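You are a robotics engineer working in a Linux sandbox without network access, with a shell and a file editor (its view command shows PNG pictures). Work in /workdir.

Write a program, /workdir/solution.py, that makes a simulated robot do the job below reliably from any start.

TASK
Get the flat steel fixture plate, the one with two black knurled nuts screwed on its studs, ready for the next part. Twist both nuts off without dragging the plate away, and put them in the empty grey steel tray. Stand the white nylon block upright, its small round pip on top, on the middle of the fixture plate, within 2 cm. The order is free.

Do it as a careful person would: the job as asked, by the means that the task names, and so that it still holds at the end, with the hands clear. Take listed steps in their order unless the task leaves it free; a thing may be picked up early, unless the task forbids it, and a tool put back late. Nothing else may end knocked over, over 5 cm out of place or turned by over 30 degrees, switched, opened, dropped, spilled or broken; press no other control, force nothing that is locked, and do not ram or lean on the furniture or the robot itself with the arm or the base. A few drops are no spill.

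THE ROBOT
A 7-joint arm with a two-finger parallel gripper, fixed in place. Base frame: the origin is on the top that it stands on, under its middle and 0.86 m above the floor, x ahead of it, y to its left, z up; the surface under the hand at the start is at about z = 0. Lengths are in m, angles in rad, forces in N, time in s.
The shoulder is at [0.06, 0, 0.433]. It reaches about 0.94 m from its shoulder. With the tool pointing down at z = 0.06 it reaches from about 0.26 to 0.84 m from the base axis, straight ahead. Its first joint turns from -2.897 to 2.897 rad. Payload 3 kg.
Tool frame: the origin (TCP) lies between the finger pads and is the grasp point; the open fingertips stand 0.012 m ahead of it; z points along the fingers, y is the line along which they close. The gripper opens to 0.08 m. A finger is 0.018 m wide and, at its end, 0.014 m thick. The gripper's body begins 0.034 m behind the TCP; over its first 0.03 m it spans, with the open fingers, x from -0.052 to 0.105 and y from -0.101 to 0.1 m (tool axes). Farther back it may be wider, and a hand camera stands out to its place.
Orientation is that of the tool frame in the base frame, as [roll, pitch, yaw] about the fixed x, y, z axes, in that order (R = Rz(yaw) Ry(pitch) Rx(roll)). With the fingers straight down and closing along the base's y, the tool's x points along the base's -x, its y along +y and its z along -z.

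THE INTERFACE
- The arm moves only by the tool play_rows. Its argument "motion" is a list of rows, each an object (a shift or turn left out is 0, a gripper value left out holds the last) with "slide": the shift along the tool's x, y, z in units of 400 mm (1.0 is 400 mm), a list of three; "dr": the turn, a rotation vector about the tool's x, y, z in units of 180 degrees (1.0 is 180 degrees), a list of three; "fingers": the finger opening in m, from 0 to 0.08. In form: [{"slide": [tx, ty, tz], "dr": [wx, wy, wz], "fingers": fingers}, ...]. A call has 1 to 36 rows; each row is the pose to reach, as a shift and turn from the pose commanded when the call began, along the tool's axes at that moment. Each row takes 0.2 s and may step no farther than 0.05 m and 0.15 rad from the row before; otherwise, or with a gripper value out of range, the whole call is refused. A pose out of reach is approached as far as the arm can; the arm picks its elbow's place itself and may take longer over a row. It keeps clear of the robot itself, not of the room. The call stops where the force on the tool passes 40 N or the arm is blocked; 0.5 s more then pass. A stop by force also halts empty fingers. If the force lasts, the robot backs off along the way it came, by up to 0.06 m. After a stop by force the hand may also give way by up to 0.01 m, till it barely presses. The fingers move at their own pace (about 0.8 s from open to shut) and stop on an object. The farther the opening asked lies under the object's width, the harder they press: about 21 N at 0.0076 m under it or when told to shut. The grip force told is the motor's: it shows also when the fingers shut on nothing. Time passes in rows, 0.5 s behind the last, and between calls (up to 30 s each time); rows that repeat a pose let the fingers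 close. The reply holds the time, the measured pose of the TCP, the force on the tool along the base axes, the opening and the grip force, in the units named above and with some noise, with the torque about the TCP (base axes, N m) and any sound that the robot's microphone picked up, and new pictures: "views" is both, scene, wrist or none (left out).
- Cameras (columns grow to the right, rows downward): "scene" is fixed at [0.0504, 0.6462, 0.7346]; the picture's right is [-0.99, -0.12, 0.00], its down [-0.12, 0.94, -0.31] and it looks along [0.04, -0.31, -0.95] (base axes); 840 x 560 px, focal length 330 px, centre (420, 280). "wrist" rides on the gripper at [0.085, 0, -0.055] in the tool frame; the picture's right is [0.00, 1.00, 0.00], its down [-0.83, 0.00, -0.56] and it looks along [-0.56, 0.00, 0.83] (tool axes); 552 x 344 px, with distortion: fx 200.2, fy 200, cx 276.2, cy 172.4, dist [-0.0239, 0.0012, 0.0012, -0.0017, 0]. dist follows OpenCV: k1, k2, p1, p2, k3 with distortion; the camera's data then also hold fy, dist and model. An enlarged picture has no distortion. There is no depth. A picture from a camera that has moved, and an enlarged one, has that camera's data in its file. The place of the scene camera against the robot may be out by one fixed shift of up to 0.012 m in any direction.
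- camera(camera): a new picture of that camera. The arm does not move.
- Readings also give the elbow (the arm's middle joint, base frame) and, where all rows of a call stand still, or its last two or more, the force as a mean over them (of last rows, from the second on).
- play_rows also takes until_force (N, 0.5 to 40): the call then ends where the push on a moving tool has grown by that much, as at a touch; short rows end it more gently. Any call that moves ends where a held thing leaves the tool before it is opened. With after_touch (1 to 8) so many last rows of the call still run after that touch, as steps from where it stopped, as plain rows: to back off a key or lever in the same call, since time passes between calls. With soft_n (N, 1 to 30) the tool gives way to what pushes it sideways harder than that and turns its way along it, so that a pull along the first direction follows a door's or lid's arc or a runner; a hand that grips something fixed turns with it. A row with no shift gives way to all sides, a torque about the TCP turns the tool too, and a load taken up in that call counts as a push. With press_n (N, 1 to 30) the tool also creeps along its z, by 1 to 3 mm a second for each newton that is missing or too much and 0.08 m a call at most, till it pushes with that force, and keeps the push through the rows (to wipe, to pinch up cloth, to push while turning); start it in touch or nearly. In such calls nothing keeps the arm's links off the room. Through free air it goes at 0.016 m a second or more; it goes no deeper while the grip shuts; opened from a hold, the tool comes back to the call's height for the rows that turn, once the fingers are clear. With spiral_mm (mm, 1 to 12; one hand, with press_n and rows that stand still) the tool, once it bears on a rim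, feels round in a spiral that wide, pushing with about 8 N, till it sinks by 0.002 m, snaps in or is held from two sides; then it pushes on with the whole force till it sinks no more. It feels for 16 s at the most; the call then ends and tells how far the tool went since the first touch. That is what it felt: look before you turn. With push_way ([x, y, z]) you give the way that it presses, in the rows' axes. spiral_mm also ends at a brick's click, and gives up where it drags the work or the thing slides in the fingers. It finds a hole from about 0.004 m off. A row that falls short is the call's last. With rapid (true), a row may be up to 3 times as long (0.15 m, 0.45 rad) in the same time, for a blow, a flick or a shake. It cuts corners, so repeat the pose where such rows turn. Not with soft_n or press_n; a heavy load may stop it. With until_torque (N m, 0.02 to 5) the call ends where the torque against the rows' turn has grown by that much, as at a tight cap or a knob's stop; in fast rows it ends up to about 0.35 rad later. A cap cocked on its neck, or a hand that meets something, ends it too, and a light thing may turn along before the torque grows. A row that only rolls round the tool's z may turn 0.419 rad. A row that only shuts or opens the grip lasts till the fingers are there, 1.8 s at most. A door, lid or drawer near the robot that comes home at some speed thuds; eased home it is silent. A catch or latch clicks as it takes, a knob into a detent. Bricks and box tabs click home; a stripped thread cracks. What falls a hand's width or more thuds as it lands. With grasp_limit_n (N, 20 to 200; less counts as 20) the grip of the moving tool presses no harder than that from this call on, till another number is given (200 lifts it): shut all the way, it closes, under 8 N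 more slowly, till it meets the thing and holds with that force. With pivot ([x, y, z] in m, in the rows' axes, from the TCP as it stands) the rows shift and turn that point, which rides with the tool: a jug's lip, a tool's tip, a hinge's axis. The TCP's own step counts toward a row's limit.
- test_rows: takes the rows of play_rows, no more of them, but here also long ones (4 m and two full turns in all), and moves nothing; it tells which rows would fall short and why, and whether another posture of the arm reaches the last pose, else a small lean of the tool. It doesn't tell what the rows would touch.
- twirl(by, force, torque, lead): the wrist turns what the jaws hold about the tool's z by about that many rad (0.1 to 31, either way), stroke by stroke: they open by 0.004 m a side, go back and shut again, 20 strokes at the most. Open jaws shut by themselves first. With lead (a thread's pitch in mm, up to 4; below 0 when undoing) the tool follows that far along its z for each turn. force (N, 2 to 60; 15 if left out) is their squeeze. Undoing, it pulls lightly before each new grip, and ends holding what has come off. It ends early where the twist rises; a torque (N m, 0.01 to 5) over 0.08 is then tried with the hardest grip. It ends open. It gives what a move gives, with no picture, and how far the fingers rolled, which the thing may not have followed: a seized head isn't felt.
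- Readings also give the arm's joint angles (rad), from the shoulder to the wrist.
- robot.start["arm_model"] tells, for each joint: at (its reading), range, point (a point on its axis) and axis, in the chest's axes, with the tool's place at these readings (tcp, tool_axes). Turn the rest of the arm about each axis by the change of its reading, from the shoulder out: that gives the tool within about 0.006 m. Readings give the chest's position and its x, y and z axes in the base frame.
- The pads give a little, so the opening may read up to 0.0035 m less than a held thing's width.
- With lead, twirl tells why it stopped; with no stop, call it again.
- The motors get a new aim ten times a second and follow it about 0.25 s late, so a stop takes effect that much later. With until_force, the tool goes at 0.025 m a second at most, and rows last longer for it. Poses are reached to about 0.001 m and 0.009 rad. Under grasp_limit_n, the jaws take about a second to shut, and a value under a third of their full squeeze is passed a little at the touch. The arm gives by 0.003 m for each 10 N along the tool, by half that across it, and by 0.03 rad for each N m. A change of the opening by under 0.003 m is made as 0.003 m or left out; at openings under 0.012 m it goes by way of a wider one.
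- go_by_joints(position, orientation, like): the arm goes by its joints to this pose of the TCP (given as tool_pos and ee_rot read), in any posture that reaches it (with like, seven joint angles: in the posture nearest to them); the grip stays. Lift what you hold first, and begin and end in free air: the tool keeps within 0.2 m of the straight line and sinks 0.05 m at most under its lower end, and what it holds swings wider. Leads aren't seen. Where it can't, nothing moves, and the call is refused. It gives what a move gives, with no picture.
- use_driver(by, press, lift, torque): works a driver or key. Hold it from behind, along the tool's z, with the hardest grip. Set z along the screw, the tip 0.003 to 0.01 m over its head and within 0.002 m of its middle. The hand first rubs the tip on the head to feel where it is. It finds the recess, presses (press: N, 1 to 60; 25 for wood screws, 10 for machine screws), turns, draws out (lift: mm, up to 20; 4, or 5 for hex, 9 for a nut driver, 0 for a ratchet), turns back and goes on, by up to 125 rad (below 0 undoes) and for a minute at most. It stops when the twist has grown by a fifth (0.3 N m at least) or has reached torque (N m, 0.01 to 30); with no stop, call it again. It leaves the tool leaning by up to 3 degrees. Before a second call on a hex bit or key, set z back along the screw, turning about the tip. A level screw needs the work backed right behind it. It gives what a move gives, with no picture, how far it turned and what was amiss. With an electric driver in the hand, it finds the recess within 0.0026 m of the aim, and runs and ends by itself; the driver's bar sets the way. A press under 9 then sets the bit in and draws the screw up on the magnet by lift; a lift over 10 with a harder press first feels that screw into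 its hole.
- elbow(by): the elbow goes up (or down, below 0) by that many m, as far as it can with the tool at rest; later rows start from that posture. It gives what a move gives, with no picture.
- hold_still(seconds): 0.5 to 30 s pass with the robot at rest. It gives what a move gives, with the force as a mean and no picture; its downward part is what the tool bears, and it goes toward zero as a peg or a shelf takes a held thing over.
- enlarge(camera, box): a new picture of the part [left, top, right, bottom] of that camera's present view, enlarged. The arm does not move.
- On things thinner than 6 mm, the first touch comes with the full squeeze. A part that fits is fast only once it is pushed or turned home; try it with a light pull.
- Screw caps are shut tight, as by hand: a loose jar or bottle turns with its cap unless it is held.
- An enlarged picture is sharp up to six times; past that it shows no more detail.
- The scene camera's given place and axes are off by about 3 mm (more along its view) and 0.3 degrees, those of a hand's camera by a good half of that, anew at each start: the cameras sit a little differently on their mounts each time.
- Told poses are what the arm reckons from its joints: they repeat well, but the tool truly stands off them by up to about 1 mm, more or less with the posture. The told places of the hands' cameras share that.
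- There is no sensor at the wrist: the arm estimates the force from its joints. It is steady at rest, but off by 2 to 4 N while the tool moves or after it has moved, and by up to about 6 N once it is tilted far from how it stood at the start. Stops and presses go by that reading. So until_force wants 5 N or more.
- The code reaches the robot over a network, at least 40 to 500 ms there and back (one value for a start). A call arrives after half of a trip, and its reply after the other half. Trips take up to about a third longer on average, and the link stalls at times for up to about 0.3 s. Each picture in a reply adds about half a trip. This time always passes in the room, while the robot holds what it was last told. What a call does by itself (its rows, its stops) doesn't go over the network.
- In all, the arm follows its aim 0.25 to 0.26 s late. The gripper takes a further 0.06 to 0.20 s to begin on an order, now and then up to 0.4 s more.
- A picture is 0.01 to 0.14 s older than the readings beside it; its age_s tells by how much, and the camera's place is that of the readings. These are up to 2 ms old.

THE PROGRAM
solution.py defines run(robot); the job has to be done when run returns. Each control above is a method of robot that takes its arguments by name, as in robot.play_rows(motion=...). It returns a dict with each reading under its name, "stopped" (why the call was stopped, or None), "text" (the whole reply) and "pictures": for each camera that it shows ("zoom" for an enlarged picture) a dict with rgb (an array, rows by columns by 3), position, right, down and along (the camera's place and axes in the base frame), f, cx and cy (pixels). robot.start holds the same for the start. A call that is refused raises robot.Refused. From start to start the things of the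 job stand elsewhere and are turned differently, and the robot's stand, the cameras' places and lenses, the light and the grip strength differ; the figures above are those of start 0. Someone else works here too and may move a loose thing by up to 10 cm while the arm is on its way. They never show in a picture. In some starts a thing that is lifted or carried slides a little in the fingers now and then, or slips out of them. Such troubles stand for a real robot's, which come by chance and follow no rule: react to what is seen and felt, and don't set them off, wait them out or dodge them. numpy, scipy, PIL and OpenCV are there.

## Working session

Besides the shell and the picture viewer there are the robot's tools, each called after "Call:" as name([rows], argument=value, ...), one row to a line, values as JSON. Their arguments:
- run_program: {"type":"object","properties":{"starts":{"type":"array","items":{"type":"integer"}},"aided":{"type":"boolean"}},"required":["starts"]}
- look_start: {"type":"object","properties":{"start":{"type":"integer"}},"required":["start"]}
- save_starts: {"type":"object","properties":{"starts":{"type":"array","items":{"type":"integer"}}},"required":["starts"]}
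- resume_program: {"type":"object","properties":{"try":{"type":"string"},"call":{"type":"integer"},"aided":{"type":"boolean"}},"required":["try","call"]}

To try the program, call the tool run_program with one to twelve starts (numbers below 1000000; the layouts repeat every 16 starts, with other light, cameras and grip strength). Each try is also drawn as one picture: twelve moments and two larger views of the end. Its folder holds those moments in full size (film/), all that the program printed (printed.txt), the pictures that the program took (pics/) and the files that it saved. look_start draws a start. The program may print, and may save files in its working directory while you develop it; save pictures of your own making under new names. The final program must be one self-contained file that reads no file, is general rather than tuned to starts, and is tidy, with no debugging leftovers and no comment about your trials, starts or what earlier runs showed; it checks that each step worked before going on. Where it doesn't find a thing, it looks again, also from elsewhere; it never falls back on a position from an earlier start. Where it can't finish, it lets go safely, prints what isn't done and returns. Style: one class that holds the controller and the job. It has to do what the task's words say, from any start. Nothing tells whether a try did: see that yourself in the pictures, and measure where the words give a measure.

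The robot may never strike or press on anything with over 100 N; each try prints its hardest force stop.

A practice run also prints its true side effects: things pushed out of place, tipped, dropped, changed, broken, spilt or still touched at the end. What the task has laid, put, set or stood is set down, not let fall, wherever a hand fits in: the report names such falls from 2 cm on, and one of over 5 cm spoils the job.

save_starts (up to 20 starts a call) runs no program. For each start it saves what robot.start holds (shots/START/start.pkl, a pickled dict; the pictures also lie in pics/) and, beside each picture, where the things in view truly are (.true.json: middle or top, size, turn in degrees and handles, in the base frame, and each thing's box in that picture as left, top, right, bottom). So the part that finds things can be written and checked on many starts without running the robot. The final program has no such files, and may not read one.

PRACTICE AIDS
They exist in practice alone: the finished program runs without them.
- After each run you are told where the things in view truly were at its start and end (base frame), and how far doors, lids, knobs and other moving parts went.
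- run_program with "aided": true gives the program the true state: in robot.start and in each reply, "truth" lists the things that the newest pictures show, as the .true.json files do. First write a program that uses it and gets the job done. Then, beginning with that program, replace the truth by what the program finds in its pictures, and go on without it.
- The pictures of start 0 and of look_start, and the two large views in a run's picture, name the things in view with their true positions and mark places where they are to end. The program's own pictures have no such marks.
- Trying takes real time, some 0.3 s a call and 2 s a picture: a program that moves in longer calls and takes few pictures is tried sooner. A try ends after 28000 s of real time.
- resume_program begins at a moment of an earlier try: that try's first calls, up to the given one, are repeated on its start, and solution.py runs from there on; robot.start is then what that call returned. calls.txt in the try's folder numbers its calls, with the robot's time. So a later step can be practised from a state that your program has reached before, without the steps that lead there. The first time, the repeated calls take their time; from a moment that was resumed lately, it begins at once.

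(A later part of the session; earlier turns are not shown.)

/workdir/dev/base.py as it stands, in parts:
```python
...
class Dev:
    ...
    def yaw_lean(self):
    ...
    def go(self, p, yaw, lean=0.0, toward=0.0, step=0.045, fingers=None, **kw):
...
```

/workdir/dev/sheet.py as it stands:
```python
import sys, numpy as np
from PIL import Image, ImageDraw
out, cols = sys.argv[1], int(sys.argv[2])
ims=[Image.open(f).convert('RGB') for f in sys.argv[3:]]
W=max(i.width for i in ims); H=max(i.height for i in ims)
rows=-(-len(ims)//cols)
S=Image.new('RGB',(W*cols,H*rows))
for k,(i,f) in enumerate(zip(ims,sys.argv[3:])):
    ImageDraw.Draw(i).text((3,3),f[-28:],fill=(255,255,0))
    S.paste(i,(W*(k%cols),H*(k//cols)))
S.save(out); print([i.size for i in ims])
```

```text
ed; short by 0.038 m and 0.0 rad; no clear posture reaches the last pose from here)', 'would fall short': 'row 1 (row 1: the arm is stretched; short by 0.038 m and 0.0 rad; no clear posture reaches the last pose from here)', 'truth': [{'name': 'fixture plate', 'centre': [0.474, 0.474, 0.023], 'size': [0.14, 0.09, 0.045], 'yaw': 45.0, 'tilt': 0, 'foot_top_z': [0.0, 0.045]}, {'name': 'arbor tray', 'top': [0.651, 0.651, 0.004], 'size': [0.194, 0.124], 'yaw': 45.0}, {'name': 'nylon blank', 'centre': [0.281, 0.678, 0.022], 'size': [0.05, 0.03, 0.044], 'yaw': 45.0, 'tilt': 0, 'foot_top_z': [0.0, 0.044]}, {'name': 'nylon pip', 'centre': [0.281, 0.678, 0.044], 'moves': 'slides', 'axis': [0.0, 0.0, -1.0], 'now': -0.0, 'shut_open': [0.0, 0.005]}, {'name': 'press lever', 'centre': [0.04, 0.529, 0.326], 'handles': [[-0.008, 0.576, 0.475]], 'moves': 'turns', 'axis': [0.71, 0.71, 0.0], 'pivot': [0.074, 0.495, 0.22], 'now': 0.0, 'shut_open': [0.0, 150.0]}, {'name': 'press ram', 'centre': [0.057, 0.438, 0.243], 'moves':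 'slides', 'axis': [0.0, 0.0, -1.0], 'now': 0.0, 'shut_open': [0.0, 0.06]}, {'name': 'rear bush', 'centre': [0.163, 0.544, 0.027], 'moves': 'slides', 'axis': [0.0, 0.0, -1.0], 'now': 0.0, 'shut_open': [0.0, 0.016]}, {'name': 'front bush', 'centre': [0.226, 0.481, 0.027], 'moves': 'slides', 'axis': [0.0, 0.0, -1.0], 'now': 0.0, 'shut_open': [0.0, 0.016]}, {'name': 'steel link', 'centre': [0.174, 0.556, 0.011], 'size': [0.088, 0.056, 0.022], 'yaw': 45.0, 'tilt': 0, 'foot_top_z': [0.0, 0.022]}, {'name': 'steel link', 'centre': [0.238, 0.492, 0.011], 'size': [0.088, 0.056, 0.022], 'yaw': 45.0, 'tilt': 0, 'foot_top_z': [0.0, 0.022]}, {'name': 'collet', 'centre': [0.191, 0.707, 0.024], 'size': [0.033, 0.033, 0.04], 'yaw': 45.0, 'tilt': 0, 'foot_top_z': [0.004, 0.044]}, {'name': 'collet', 'centre': [0.164, 0.751, 0.024], 'size': [0.033, 0.033, 0.04], 'yaw': 85.0, 'tilt': 0, 'foot_top_z': [0.004, 0.044]}, {'name': 'collet nut', 'centre': [0.389, 0.785, 0.083], 'size': [0.062, 0.062, 0.033], 'yaw': 45.0, 'tilt': 0, 'foot_top_z': [0.066, 0.099]}, {'name': 'collet', 'centre': [0.389, 0.785, 0.072], 'size': [0.033, 0.033, 0.04], 'yaw': 65.0, 'tilt': 0, 'foot_top_z': [0.052, 0.092]}, {'name': 'collet tray', 'centre': [0.205, 0.757, 0.01], 'size': [0.16, 0.11, 0.02], 'yaw': 45.0, 'tilt': 0, 'foot_top_z': [0.0, 0.02]}, {'name': 'collet', 'centre': [0.217, 0.804, 0.024], 'size': [0.033, 0.033, 0.04], 'yaw': 105.0, 'tilt': 0, 'foot_top_z': [0.004, 0.044]}], 'pictures': {}}

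start 11: the program ran to its end; ended at 26 s after 24 calls; force stops 0; side effects: none; picture: runs/005_start11/film.png
truly, at the start (base frame, m): fixture plate middle [0.438, 0.438, 0.023], turned 45.0 degrees; arbor tray top [0.615, 0.615, 0.004], turned 45.0 degrees; nylon blank middle [0.203, 0.59, 0.022], turned 45.0 degrees; knurled nut middle [0.41, 0.41, 0.038], turned 45.0 degrees; front bush middle [0.191, 0.445, 0.027], slid to 0.0 (shut 0.0, open 0.016); knurled nut middle [0.467, 0.467, 0.038], turned 45.0 degrees; steel link middle [0.202, 0.457, 0.011], turned 45.0 degrees; press ram middle [0.021, 0.403, 0.243], slid to 0.0 (shut 0.0, open 0.06); nylon pip middle [0.203, 0.59, 0.044], slid to -0.0 (shut 0.0, open 0.005); rear bush middle [0.127, 0.509, 0.027], slid to 0.0 (shut 0.0, open 0.016); press lever middle [0.005, 0.493, 0.326], turned to 0.0 degrees (shut 0.0, open 150.0); steel link middle [0.139, 0.52, 0.011], turned 45.0 degrees; collet middle [0.156, 0.672, 0.024], turned 45.0 degrees; collet nut middle [0.354, 0.749, 0.083], turned 45.0 degrees; collet middle [0.354, 0.749, 0.072], turned 65.0 degrees; collet chuck middle [0.354, 0.749, 0.042], turned 45.0 degrees
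truly, at the end (base frame, m): fixture plate middle [0.438, 0.438, 0.023], turned 45.0 degrees; arbor tray top [0.615, 0.615, 0.004], turned 45.0 degrees; nylon blank middle [0.203, 0.59, 0.022], turned 45.0 degrees; press ram middle [0.021, 0.403, 0.243], slid to 0.0 (shut 0.0, open 0.06); press lever middle [0.005, 0.493, 0.326], turned to 0.0 degrees (shut 0.0, open 150.0); front bush middle [0.191, 0.445, 0.027], slid to 0.0 (shut 0.0, open 0.016); nylon pip middle [0.203, 0.59, 0.044], slid to -0.0 (shut 0.0, open 0.005); rear bush middle [0.127, 0.509, 0.027], slid to 0.0 (shut 0.0, open 0.016); steel link middle [0.202, 0.457, 0.011], turned 45.0 degrees; steel link middle [0.139, 0.52, 0.011], turned 45.0 degrees; collet middle [0.156, 0.672, 0.024], turned 45.0 degrees; collet middle [0.129, 0.716, 0.024], turned 85.0 degrees; knurled nut middle [0.41, 0.41, 0.038], turned 45.0 degrees; collet tray middle [0.17, 0.721, 0.01], turned 45.0 degrees; collet nut middle [0.354, 0.749, 0.083], turned 45.0 degrees; collet middle [0.182, 0.769, 0.024], turned 105.0 degrees
truly, parts that move: front bush slides from 0 (shut) to 16 (open) mm: 0 at the start, 0 to 0 on the way, 0 at the end; press ram slides from 0 (shut) to 60 (open) mm: 0 at the start, 0 to 0 on the way, 0 at the end; nylon pip slides from 0 (shut) to 5 (open) mm: -0 at the start, -0 to -0 on the way, -0 at the end; rear bush slides from 0 (shut) to 16 (open) mm: 0 at the start, 0 to 0 on the way, 0 at the end; press lever turns from 0 (shut) to 150 (open) degrees: 0 at the start, 0 to 0 on the way, 0 at the end; aluminium pip slides from 0 (shut) to 5 (open) mm: -0 at the start, -0 to -0 on the way, -0 at the end
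'collet', 'centre': [0.182, 0.769, 0.024], 'size': [0.033, 0.033, 0.04], 'yaw': 105.0, 'tilt': 0, 'foot_top_z': [0.004, 0.044]}], 'pictures': {}}
{'stopped': None, 'text': 'every row is in reach', 'every row is in reach': '', 'truth': [{'name': 'fixture plate', 'centre': [0.438, 0.438, 0.023], 'size': [0.14, 0.09, 0.045], 'yaw': 45.0, 'tilt': 0, 'foot_top_z': [0.0, 0.045]}, {'name': 'arbor tray', 'top': [0.615, 0.615, 0.004], 'size': [0.194, 0.124], 'yaw': 45.0}, {'name': 'nylon blank', 'centre': [0.203, 0.59, 0.022], 'size': [0.05, 0.03, 0.044], 'yaw': 45.0, 'tilt': 0, 'foot_top_z': [0.0, 0.044]}, {'name': 'press ram', 'centre': [0.021, 0.403, 0.243], 'moves': 'slides', 'axis': [0.0, 0.0, -1.0], 'now': 0.0, 'shut_open': [0.0, 0.06]}, {'name': 'press lever', 'centre': [0.005, 0.493, 0.326], 'handles': [[-0.043, 0.541, 0.475]], 'moves': 'turns', 'axis': [0.71, 0.71, 0.0], 'pivot': [0.038, 0.46, 0.22], 'now': 0.0, 'shut_open': [0.0, 150.0]}, {'name': 'front bush', 'centre': [0.191, 0.445, 0.027], 'moves': 'slides', 'axis': [0.0, 0.0, -1.0], 'now': 0.0, 'shut_open': [0.0, 0.016]}, {'name': 'nylon pip', 'centre': [0.203, 0.59, 0.044], 'moves': 'slides', 'axis': [0.0, 0.0, -1.0], 'now': -0.0, 'shut_open': [0.0, 0.005]}, {'name': 'rear bush', 'centre': [0.127, 0.509, 0.027], 'moves': 'slides', 'axis': [0.0, 0.0, -1.0], 'now': 0.0, 'shut_open': [0.0, 0.016]}, {'name': 'steel link', 'centre': [0.202, 0.457, 0.011], 'size': [0.088, 0.056, 0.022], 'yaw': 45.0, 'tilt': 0, 'foot_top_z': [0.0, 0.022]}, {'name': 'steel link', 'centre': [0.139, 0.52, 0.011], 'size': [0.088, 0.056, 0.022], 'yaw': 45.0, 'tilt': 0, 'foot_top_z': [0.0, 0.022]}, {'name': 'collet', 'centre': [0.156, 0.672, 0.024], 'size': [0.033, 0.033, 0.04], 'yaw': 45.0, 'tilt': 0, 'foot_top_z': [0.004, 0.044]}, {'name': 'collet',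 'centre': [0.129, 0.716, 0.024], 'size': [0.033, 0.033, 0.04], 'yaw': 85.0, 'tilt': 0, 'foot_top_z': [0.004, 0.044]}, {'name': 'knurled nut', 'centre': [0.41, 0.41, 0.038], 'size': [0.028, 0.028, 0.02], 'yaw': 45.0, 'tilt': 0, 'foot_top_z': [0.028, 0.048]}, {'name': 'collet tray', 'centre': [0.17, 0.721, 0.01], 'size': [0.16, 0.11, 0.02], 'yaw': 45.0, 'tilt': 0, 'foot_top_z': [0.0, 0.02]}, {'name': 'collet nut', 'centre': [0.354, 0.749, 0.083], 'size': [0.062, 0.062, 0.033], 'yaw': 45.0, 'tilt': 0, 'foot_top_z': [0.066, 0.099]}, {'name': 'collet', 'centre': [0.182, 0.769, 0.024], 'size': [0.033, 0.033, 0.04], 'yaw': 105.0, 'tilt': 0, 'foot_top_z': [0.004, 0.044]}], 'pictures': {}}
```

```bash
cd /workdir
ls runs; python3 dev/sheet.py view/a.png 3 runs/005_start44/pics/*.png shots/26/pics/000_wrist.png shots/2/pics/000_wrist.png
```

```text
003_start0
004_start0
005_start1
005_start11
005_start12
005_start15
005_start16
005_start2
005_start23
005_start26
005_start4
005_start44
005_start5
005_start9
[(840, 560), (552, 344), (552, 344), (840, 560), (552, 344), (552, 344)]
```

View /workdir/view/a.png

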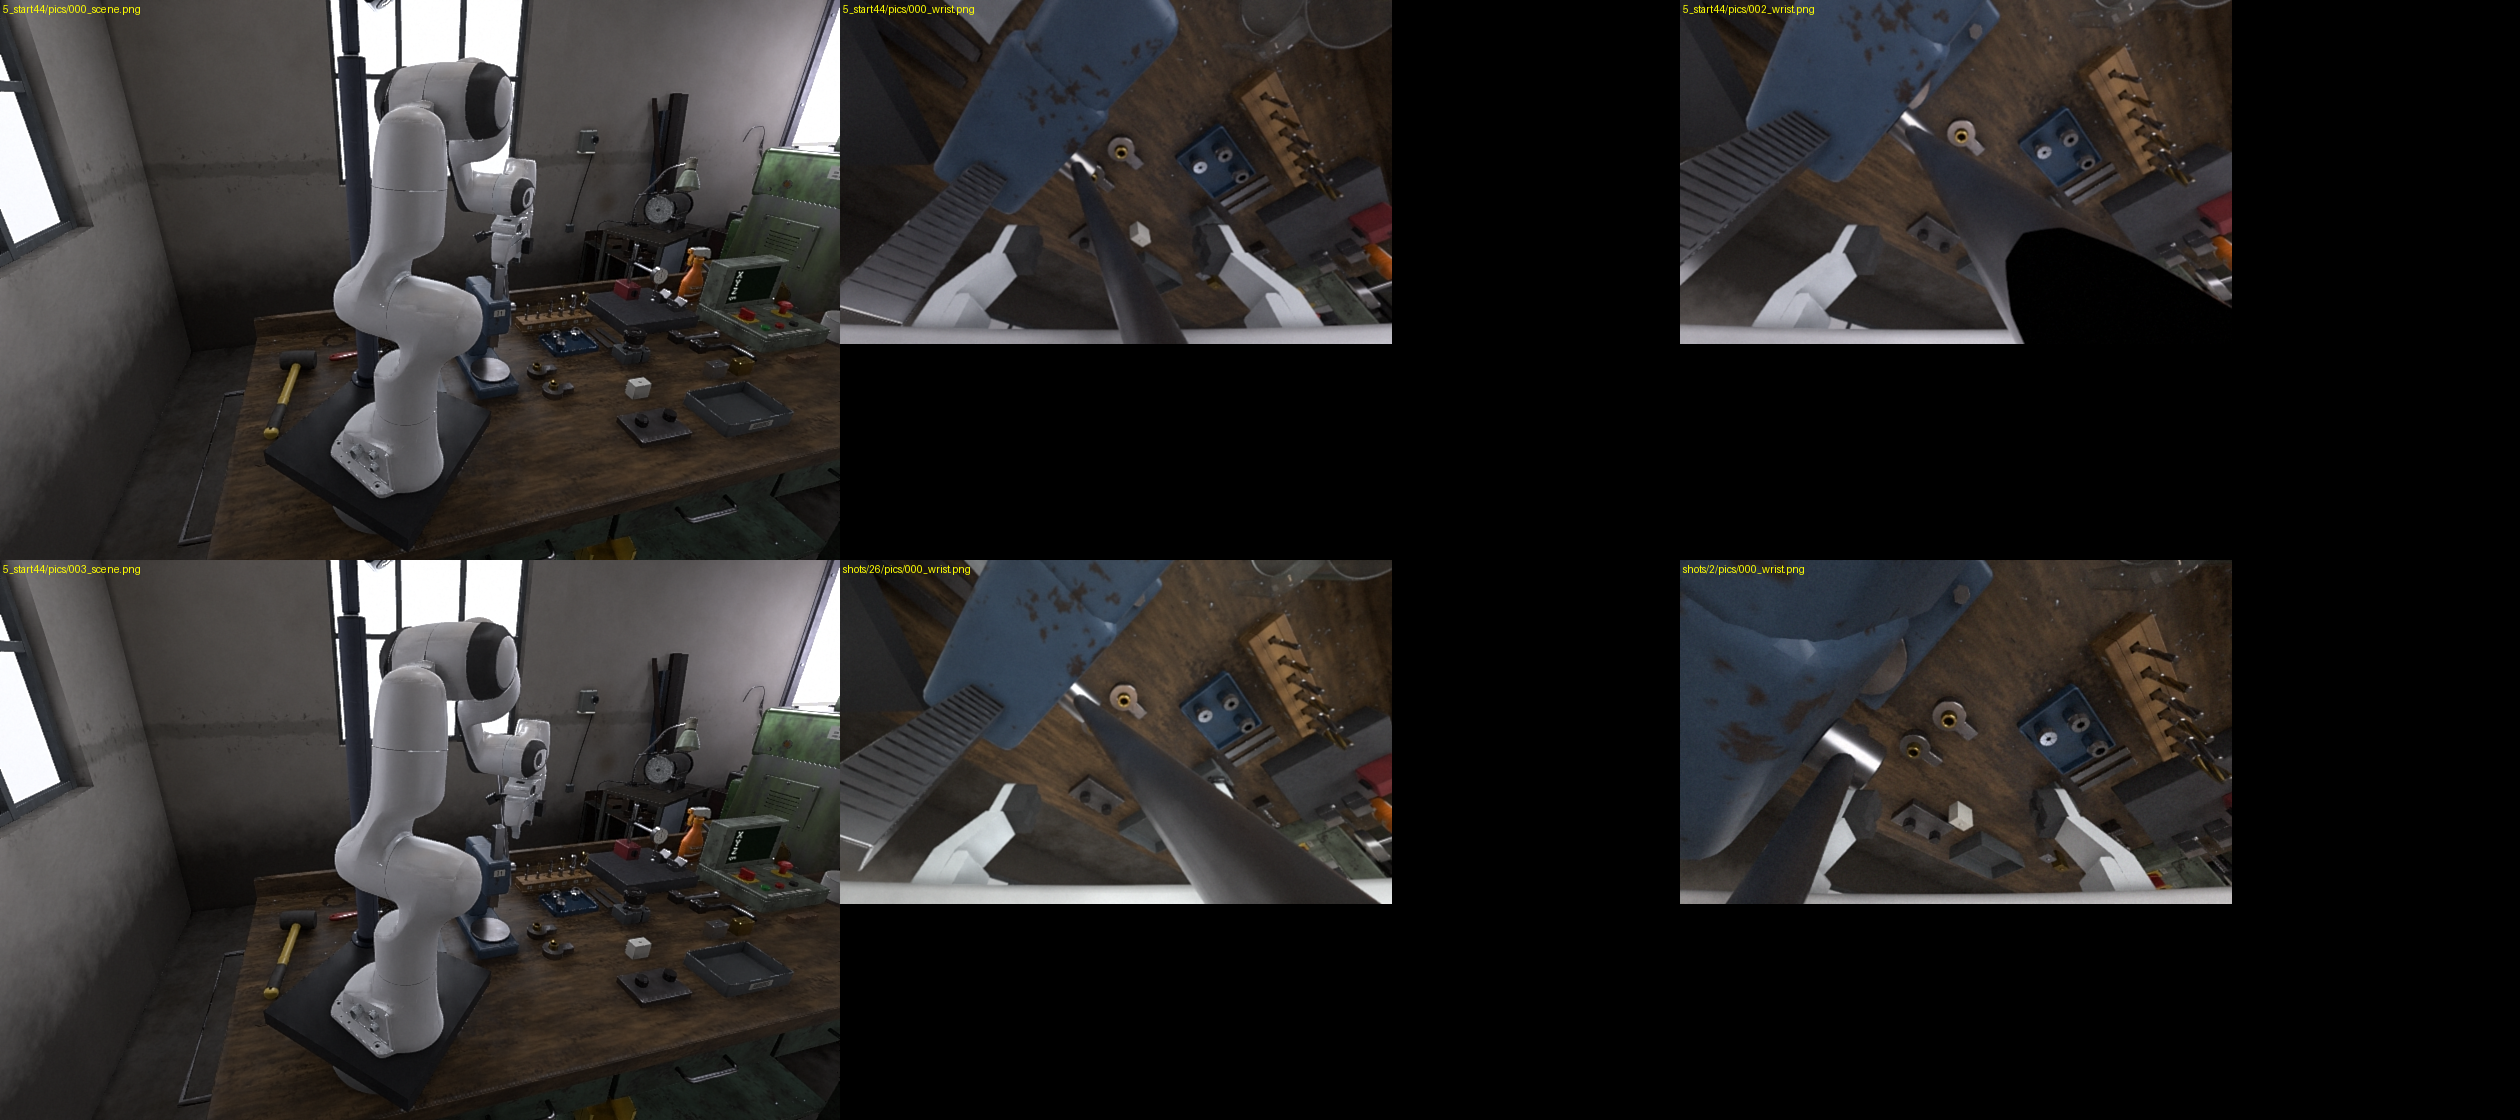

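```bash
cd /workdir; cat > dev/data.py <<'E'
import pickle, glob, json, os, numpy as np
def load(run, tag):
    d = pickle.load(open(f'/workdir/runs/{run}/{tag}.pkl', 'rb'))
    pic = list(d['r']['pictures'].values())[0]
    return pic, d
def truth(run, tag, name):
    out = []
    for f in [f'/workdir/runs/{run}/{tag}.pkl'] + glob.glob(f'/workdir/runs/{run}/*.pkl'):
        d = pickle.load(open(f, 'rb'))
        out = [t for t in d['r'].get('truth', []) if t['name'] == name and ('centre' in t or 'top' in t)]
        if out: return out
RUNS = [f'005_start{s}' for s in (2, 26, 12, 1, 23, 5, 16, 15, 9, 4, 11)]
def sheet(ims, cols, out, labels=None):
    from PIL import Image, ImageDraw
    ims = [Image.fromarray(np.ascontiguousarray(i)).convert('RGB') for i in ims]
    W = max(i.width for i in ims); H = max(i.height for i in ims)
    S = Image.new('RGB', (W * cols, H * -(-len(ims) // cols)))
    for k, i in enumerate(ims):
        if labels: ImageDraw.Draw(i).text((3, 3), str(labels[k]), fill=(255, 255, 0))
        S.paste(i, (W * (k % cols), H * (k // cols)))
    S.save(out)
E
cd dev; python3 -c "
from data import *
sheet([load(r,'over')[0]['rgb'] for r in RUNS]+[load(RUNS[0],'look')[0]['rgb']],3,'../view/a.png',RUNS+['look'])
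sheet([load(r,'b0')[0]['rgb'] for r in RUNS]+[load(RUNS[0],'plate_z')[0]['rgb']],3,'../view/b.png',RUNS+['pz'])
"
```

```text
(no output)
```

View /workdir/view/a.png

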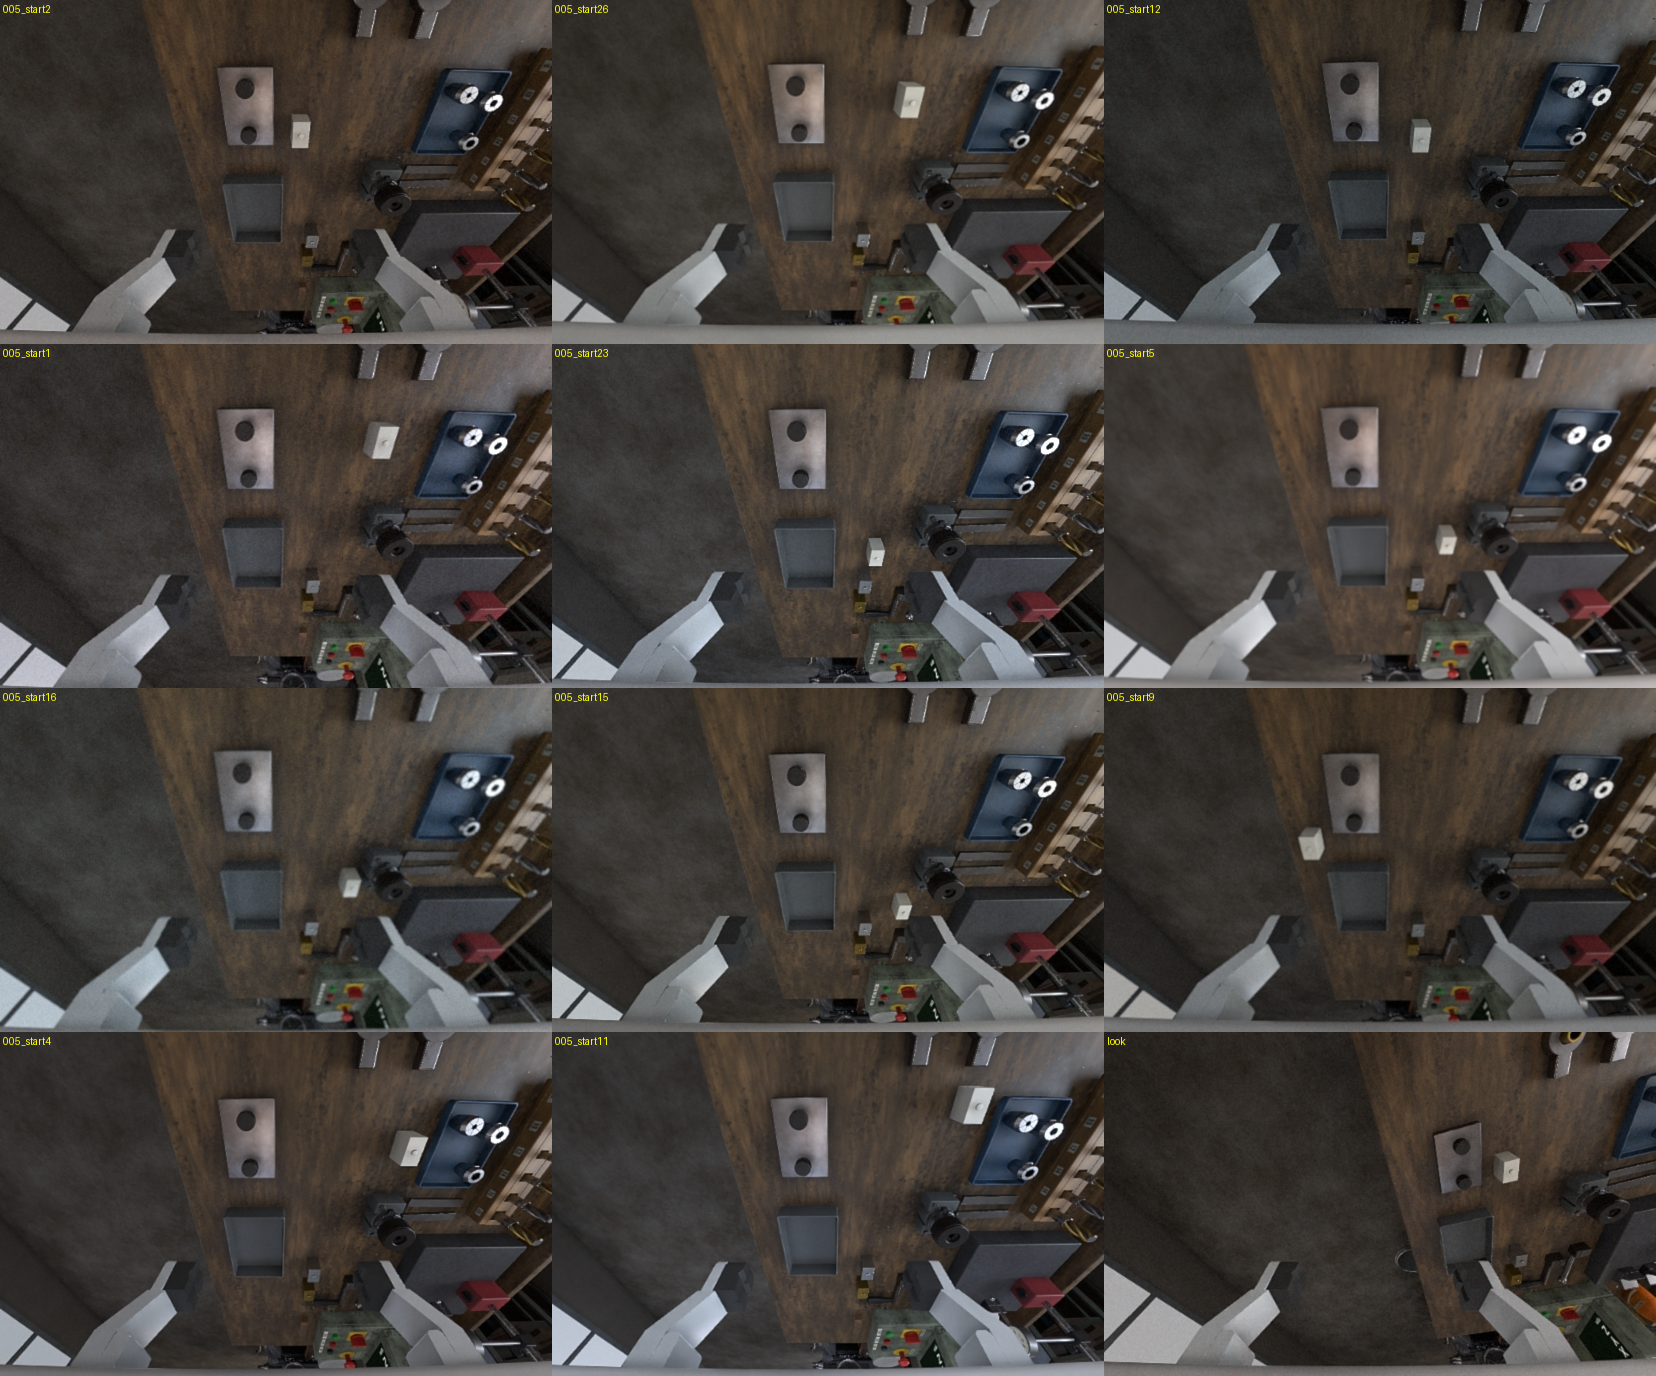

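View /workdir/view/b.png

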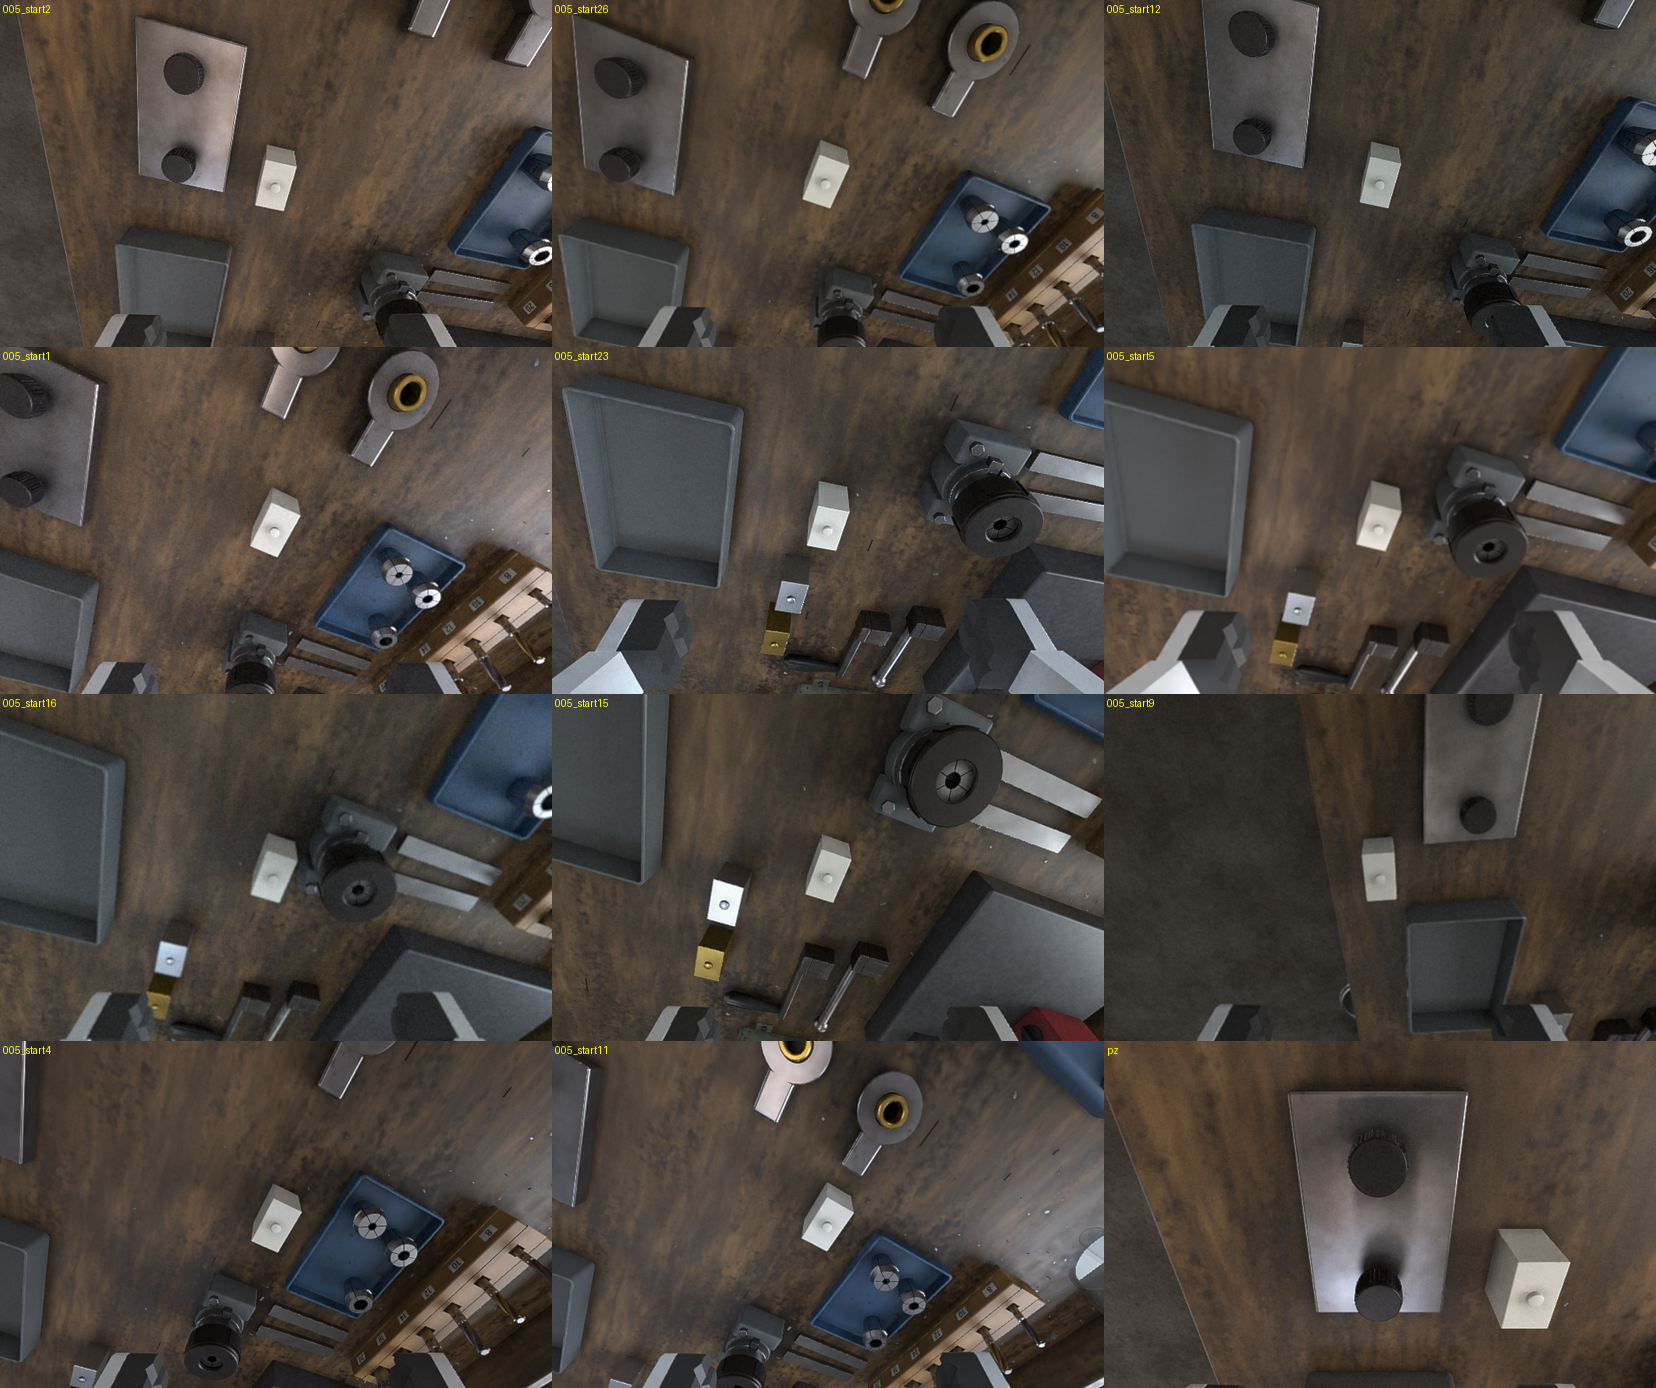

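```bash
cd /workdir/dev; cat > stereo.py <<'E'
import time, cv2, numpy as np
from data import *
def axes(p): return np.array([p['right'], p['down'], p['along']], float)
def K(p): return np.array([[p['f'], 0, p['cx']], [0, p.get('fy', p['f']), p['cy']], [0, 0, 1.0]])
def sweep(pics, heights, win=7):
    ref = pics[0]
    def prep(p):
        g = p['rgb'].astype(np.float32)
        g = np.sqrt(g + 4)
        return cv2.GaussianBlur(g, (0, 0), 1.0) - cv2.GaussianBlur(g, (0, 0), 4.0)
    I = [prep(p) for p in pics]
    h, w = I[0].shape[:2]
    box = lambda a: cv2.blur(a, (win, win))
    dot = lambda a, b: box(cv2.transform(a * b, np.ones((1, 3), np.float32)))
    e0 = dot(I[0], I[0])
    noise = np.percentile(e0, 15)
    back = axes(ref).T @ np.linalg.inv(K(ref))
    vol = []
    for z in heights:
        s = []
        for p, im in zip(pics[1:], I[1:]):
            H = K(p) @ axes(p) @ (np.eye(3) + np.outer(ref['position'] - p['position'], [0, 0, 1]) / (z - ref['position'][2])) @ back
            J = cv2.warpPerspective(im, H, (w, h), flags=cv2.INTER_LINEAR | cv2.WARP_INVERSE_MAP)
            s.append(2 * dot(I[0], J) / (e0 + dot(J, J) + noise))
        s = np.sort(s, axis=0)
        vol.append(s[1:].mean(0))
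    vol = np.array(vol)
    return vol, back
if __name__ == '__main__':
    out = []
    for run in RUNS:
        pics = [load(run, f'b{k}')[0] for k in range(5)]
        zc = pics[0]['position'][2]
        heights = zc - 1 / np.arange(1 / (zc + 0.03), 1 / (zc - 0.15), 0.05)
        t = time.time()
        vol, back = sweep(pics, heights)
        best = vol.argmax(0); top = vol.max(0)
        far = np.abs(np.arange(len(heights))[:, None, None] - best) > 4
        second = np.where(far, vol, -1).max(0)
        ok = (top > 0.5) & (top - second > 0.12)
        Z = heights[best]
        lab = np.where(ok, best + 1, 0).astype(np.int16)
        cv2.filterSpeckles(lab, 0, 60, 1)
        ok = lab > 0
        vis = cv2.applyColorMap(np.clip((Z + 0.01) / 0.13 * 255, 0, 255).astype(np.uint8), cv2.COLORMAP_JET)[..., ::-1]
        vis = np.where(ok[..., None], vis * 0.75 + pics[0]['rgb'] * 0.25, pics[0]['rgb'] * 0.6).astype(np.uint8)
        out.append(vis); print(run, len(heights), round(time.time() - t, 2), np.round(np.median(Z[ok & (Z < 0.01)]), 4))
    sheet(out, 3, '../view/a.png', RUNS)
E
python3 stereo.py
```

```text
005_start2 68 2.56 0.001
005_start26 69 2.49 0.0008
005_start12 69 2.59 0.0009
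005_start1 70 2.62 0.0052
005_start23 69 2.42 0.0007
005_start5 70 2.54 0.0006
005_start16 69 2.47 0.0053
005_start15 68 2.61 0.0011
005_start9 70 2.58 0.0005
005_start4 70 2.59 0.0006
005_start11 70 2.67 0.0006
```

View /workdir/view/a.png

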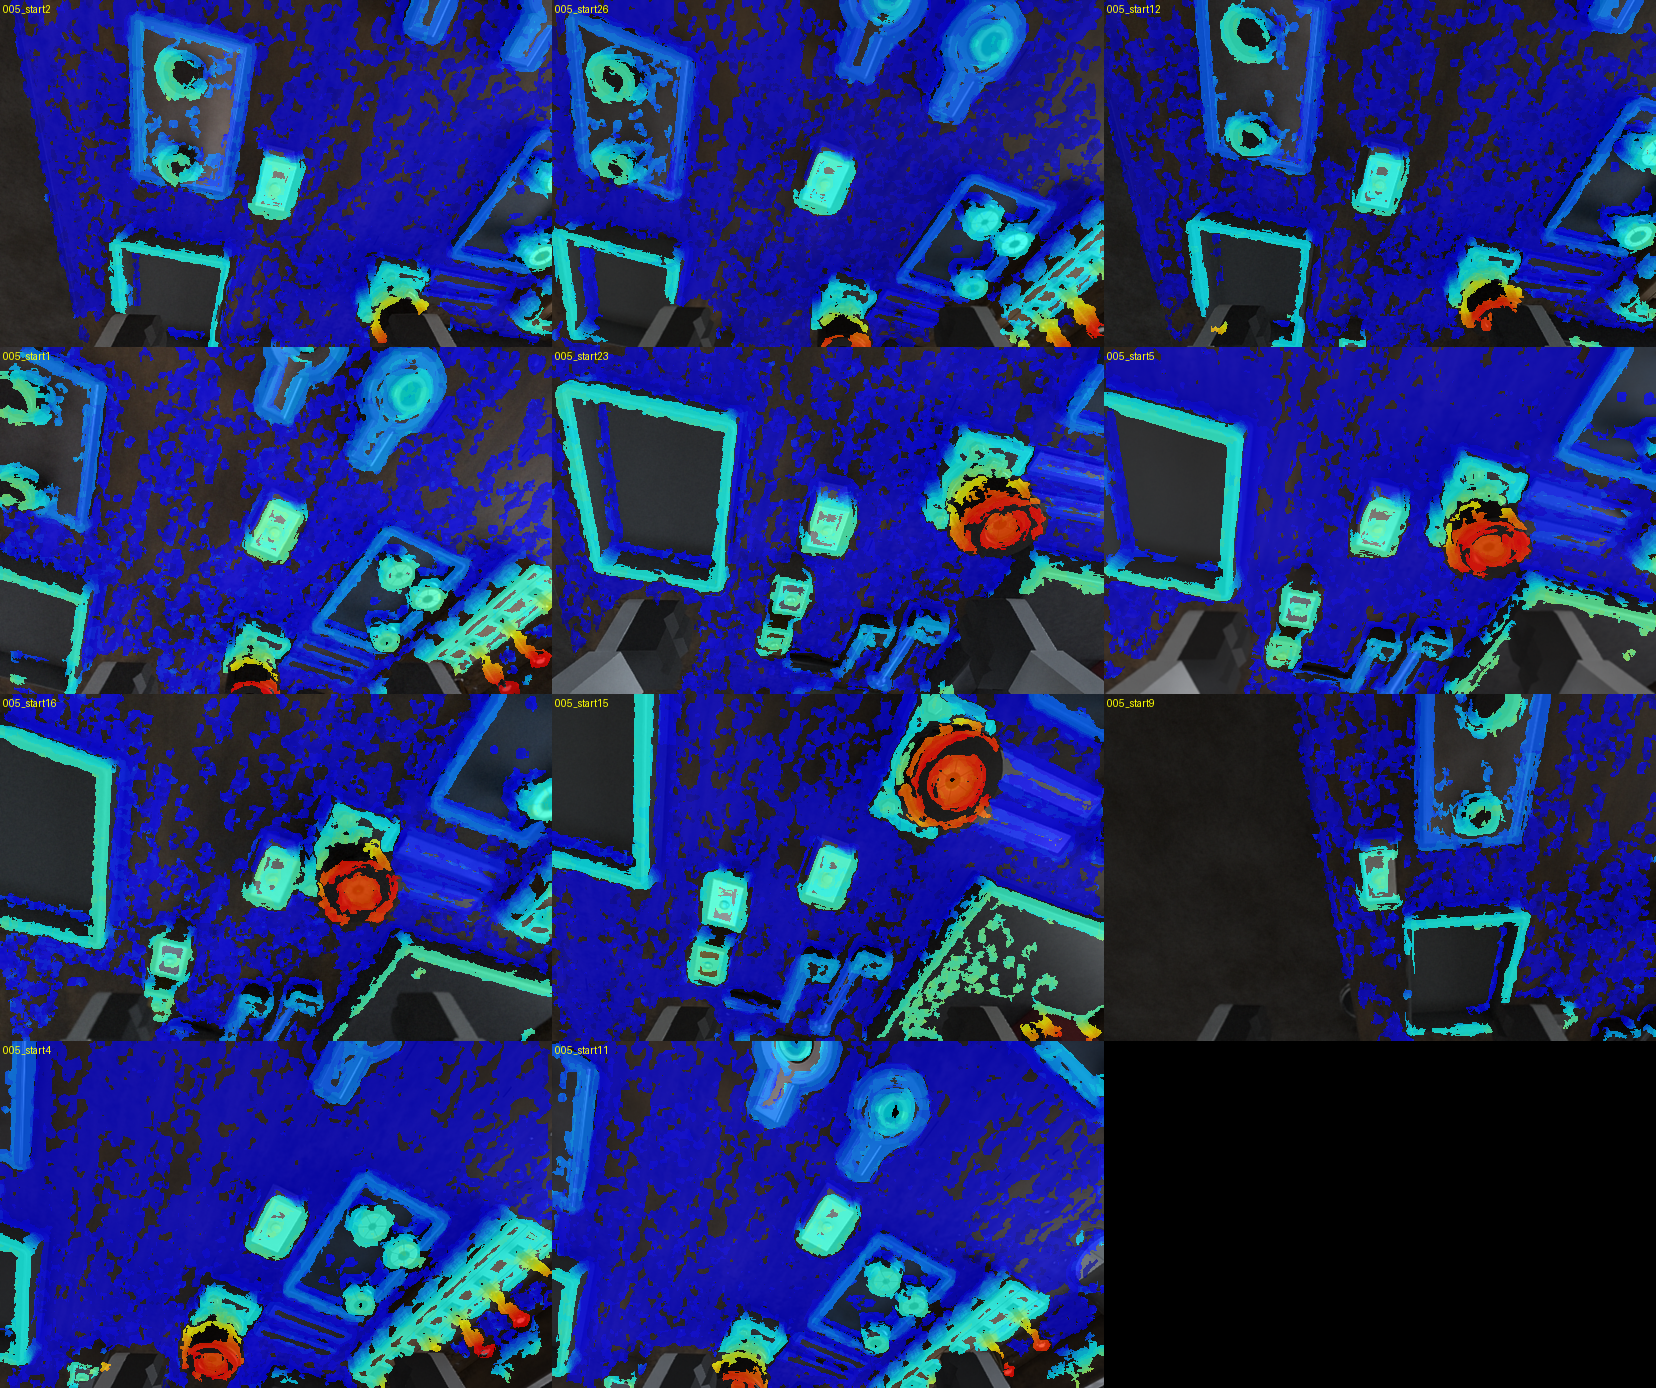

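```bash
cd /workdir
cat > dev/e4.py <<'E'
def run(robot):
    d = Dev(robot)
    C = np.array([0.58, 0.28, 0.0]); A = np.array
    d.go(C + [0, -0.12, 0.2], 0.0, fingers=0.03)
    def probe(tag, start, yaw, move):
        d.go(A([*d.p[:2], 0.14]), d.yaw_lean()[0]); d.go(C + [start[0], start[1], 0.14], yaw); d.go(C + start, yaw)
        d.go(d.p + move, yaw, step=0.003, until_force=6)
        print(tag, np.round(d.p - C, 4), d.r['wrist_force'], bool(d.r['stopped']))
        d.go(d.p - A(move) * 0.3, yaw)
    probe('back mid', [0, -0.095, 0.05], math.pi / 2, [0, 0.05, 0])
    probe('back off', [-0.07, -0.095, 0.05], math.pi / 2, [0, 0.05, 0])
    probe('back off+', [0.07, -0.095, 0.05], math.pi / 2, [0, 0.05, 0])
    probe('end', [0, -0.15, 0.05], 0.0, [0, 0.04, 0])
    probe('under', [0, -0.085, 0.08], 0.0, [0, 0, -0.04])
    probe('cam under', [0, -0.085, 0.08], -math.pi / 2, [0, 0, -0.05])
    probe('cam front', [0, -0.15, 0.04], -math.pi / 2, [0, 0.05, 0])
    probe('front off', [0.075, -0.095, 0.05], -math.pi / 2, [0, 0.05, 0])
    probe('tips', [-0.1, -0.15, 0.03], 0.0, [0, 0, -0.03])
E
cat dev/base.py dev/e4.py > solution.py
```

```text
(no output)
```

Call:
run_program(starts=[15], aided=true)

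```text
start 15: the program ran to its end; ended at 76 s after 46 calls; force stops 0; side effects: none; picture: runs/006_start15/film.png
truly, at the start (base frame, m): fixture plate middle [0.42, 0.0, 0.023], turned 0.0 degrees; arbor tray top [0.67, 0.0, 0.004], turned 0.0 degrees; nylon blank middle [0.696, 0.234, 0.022], turned 0.0 degrees; collet nut middle [0.58, 0.28, 0.083], turned 0.0 degrees; collet middle [0.58, 0.28, 0.072], turned 20.0 degrees; collet chuck middle [0.58, 0.28, 0.042], turned 0.0 degrees; collet middle [0.385, 0.365, 0.024], turned 0.0 degrees; collet middle [0.472, 0.415, 0.024], turned 60.0 degrees; nylon pip middle [0.696, 0.234, 0.044], slid to -0.0 (shut 0.0, open 0.005); collet tray middle [0.43, 0.39, 0.01], turned 0.0 degrees; parallel bar middle [0.555, 0.4, 0.004], turned 90.0 degrees; collet middle [0.397, 0.415, 0.024], turned 40.0 degrees; parallel bar middle [0.595, 0.4, 0.004], turned 92.0 degrees; end mill middle [0.52, 0.52, 0.063], turned 0.0 degrees; end mill middle [0.475, 0.52, 0.061], turned 0.0 degrees; end mill middle [0.565, 0.52, 0.067], turned 0.0 degrees
truly, at the end (base frame, m): fixture plate middle [0.42, 0.0, 0.023], turned 0.0 degrees; arbor tray top [0.67, 0.0, 0.004], turned 0.0 degrees; nylon blank middle [0.7, 0.253, 0.022], turned -16.0 degrees; knurled nut middle [0.46, 0.0, 0.038], turned 0.0 degrees; knurled nut middle [0.38, 0.0, 0.038], turned 0.0 degrees; collet nut middle [0.58, 0.281, 0.083], turned 0.0 degrees; middle bench drawer middle [0.5, 0.03, -0.15], slid to 0.0 (shut 0.0, open 0.36); steel link middle [0.266, 0.18, 0.011], turned 0.0 degrees; arbor tray middle [0.67, 0.0, 0.02], turned 0.0 degrees; front bush middle [0.25, 0.18, 0.027], slid to 0.0 (shut 0.0, open 0.016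); collet middle [0.385, 0.365, 0.024], turned 0.0 degrees; steel link middle [0.266, 0.27, 0.011], turned 0.0 degrees; collet tray middle [0.43, 0.39, 0.01], turned 0.0 degrees; rear bush middle [0.25, 0.27, 0.027], slid to 0.0 (shut 0.0, open 0.016); parallel bar middle [0.555, 0.4, 0.004], turned 90.0 degrees; aluminium blank middle [0.76, 0.145, 0.022], turned 0.0 degrees
truly, parts that move: nylon pip slides from 0 (shut) to 5 (open) mm: -0 at the start, -0 to -0 on the way, 0 at the end; middle bench drawer slides from 0 (shut) to 360 (open) mm: 0 at the start, 0 to 0 on the way, 0 at the end; gauge plunger slides from 0 (shut) to 10 (open) mm: -0 at the start, -0 to -0 on the way, -0 at the end; front bush slides from 0 (shut) to 16 (open) mm: 0 at the start, 0 to 0 on the way, 0 at the end; rear bush slides from 0 (shut) to 16 (open) mm: 0 at the start, 0 to 0 on the way, 0 at the end
back mid [ 0.0001 -0.0799  0.0496] [0.1, -2.4, 0.4] True
back off [-0.0695 -0.0469  0.0493] [-0.9, -5.0, 0.2] False
back off+ [ 0.0703 -0.0481  0.0504] [0.1, -0.9, -0.4] True
end [-0.0006 -0.1287  0.0494] [-0.1, -3.4, 0.1] True
under [ 0.0001 -0.0847  0.0643] [-0.1, -0.2, 0.7] True
cam under [ 0.0004 -0.0843  0.0498] [0.9, -0.5, 0.6] True
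cam front [-0.0007 -0.1304  0.0403] [1.2, -1.5, 0.8] True
front off [ 0.0756 -0.0478  0.0502] [0.1, -1.8, 0.1] True
tips [-0.1004 -0.1503  0.0123] [-0.1, -1.2, 1.6] True
```

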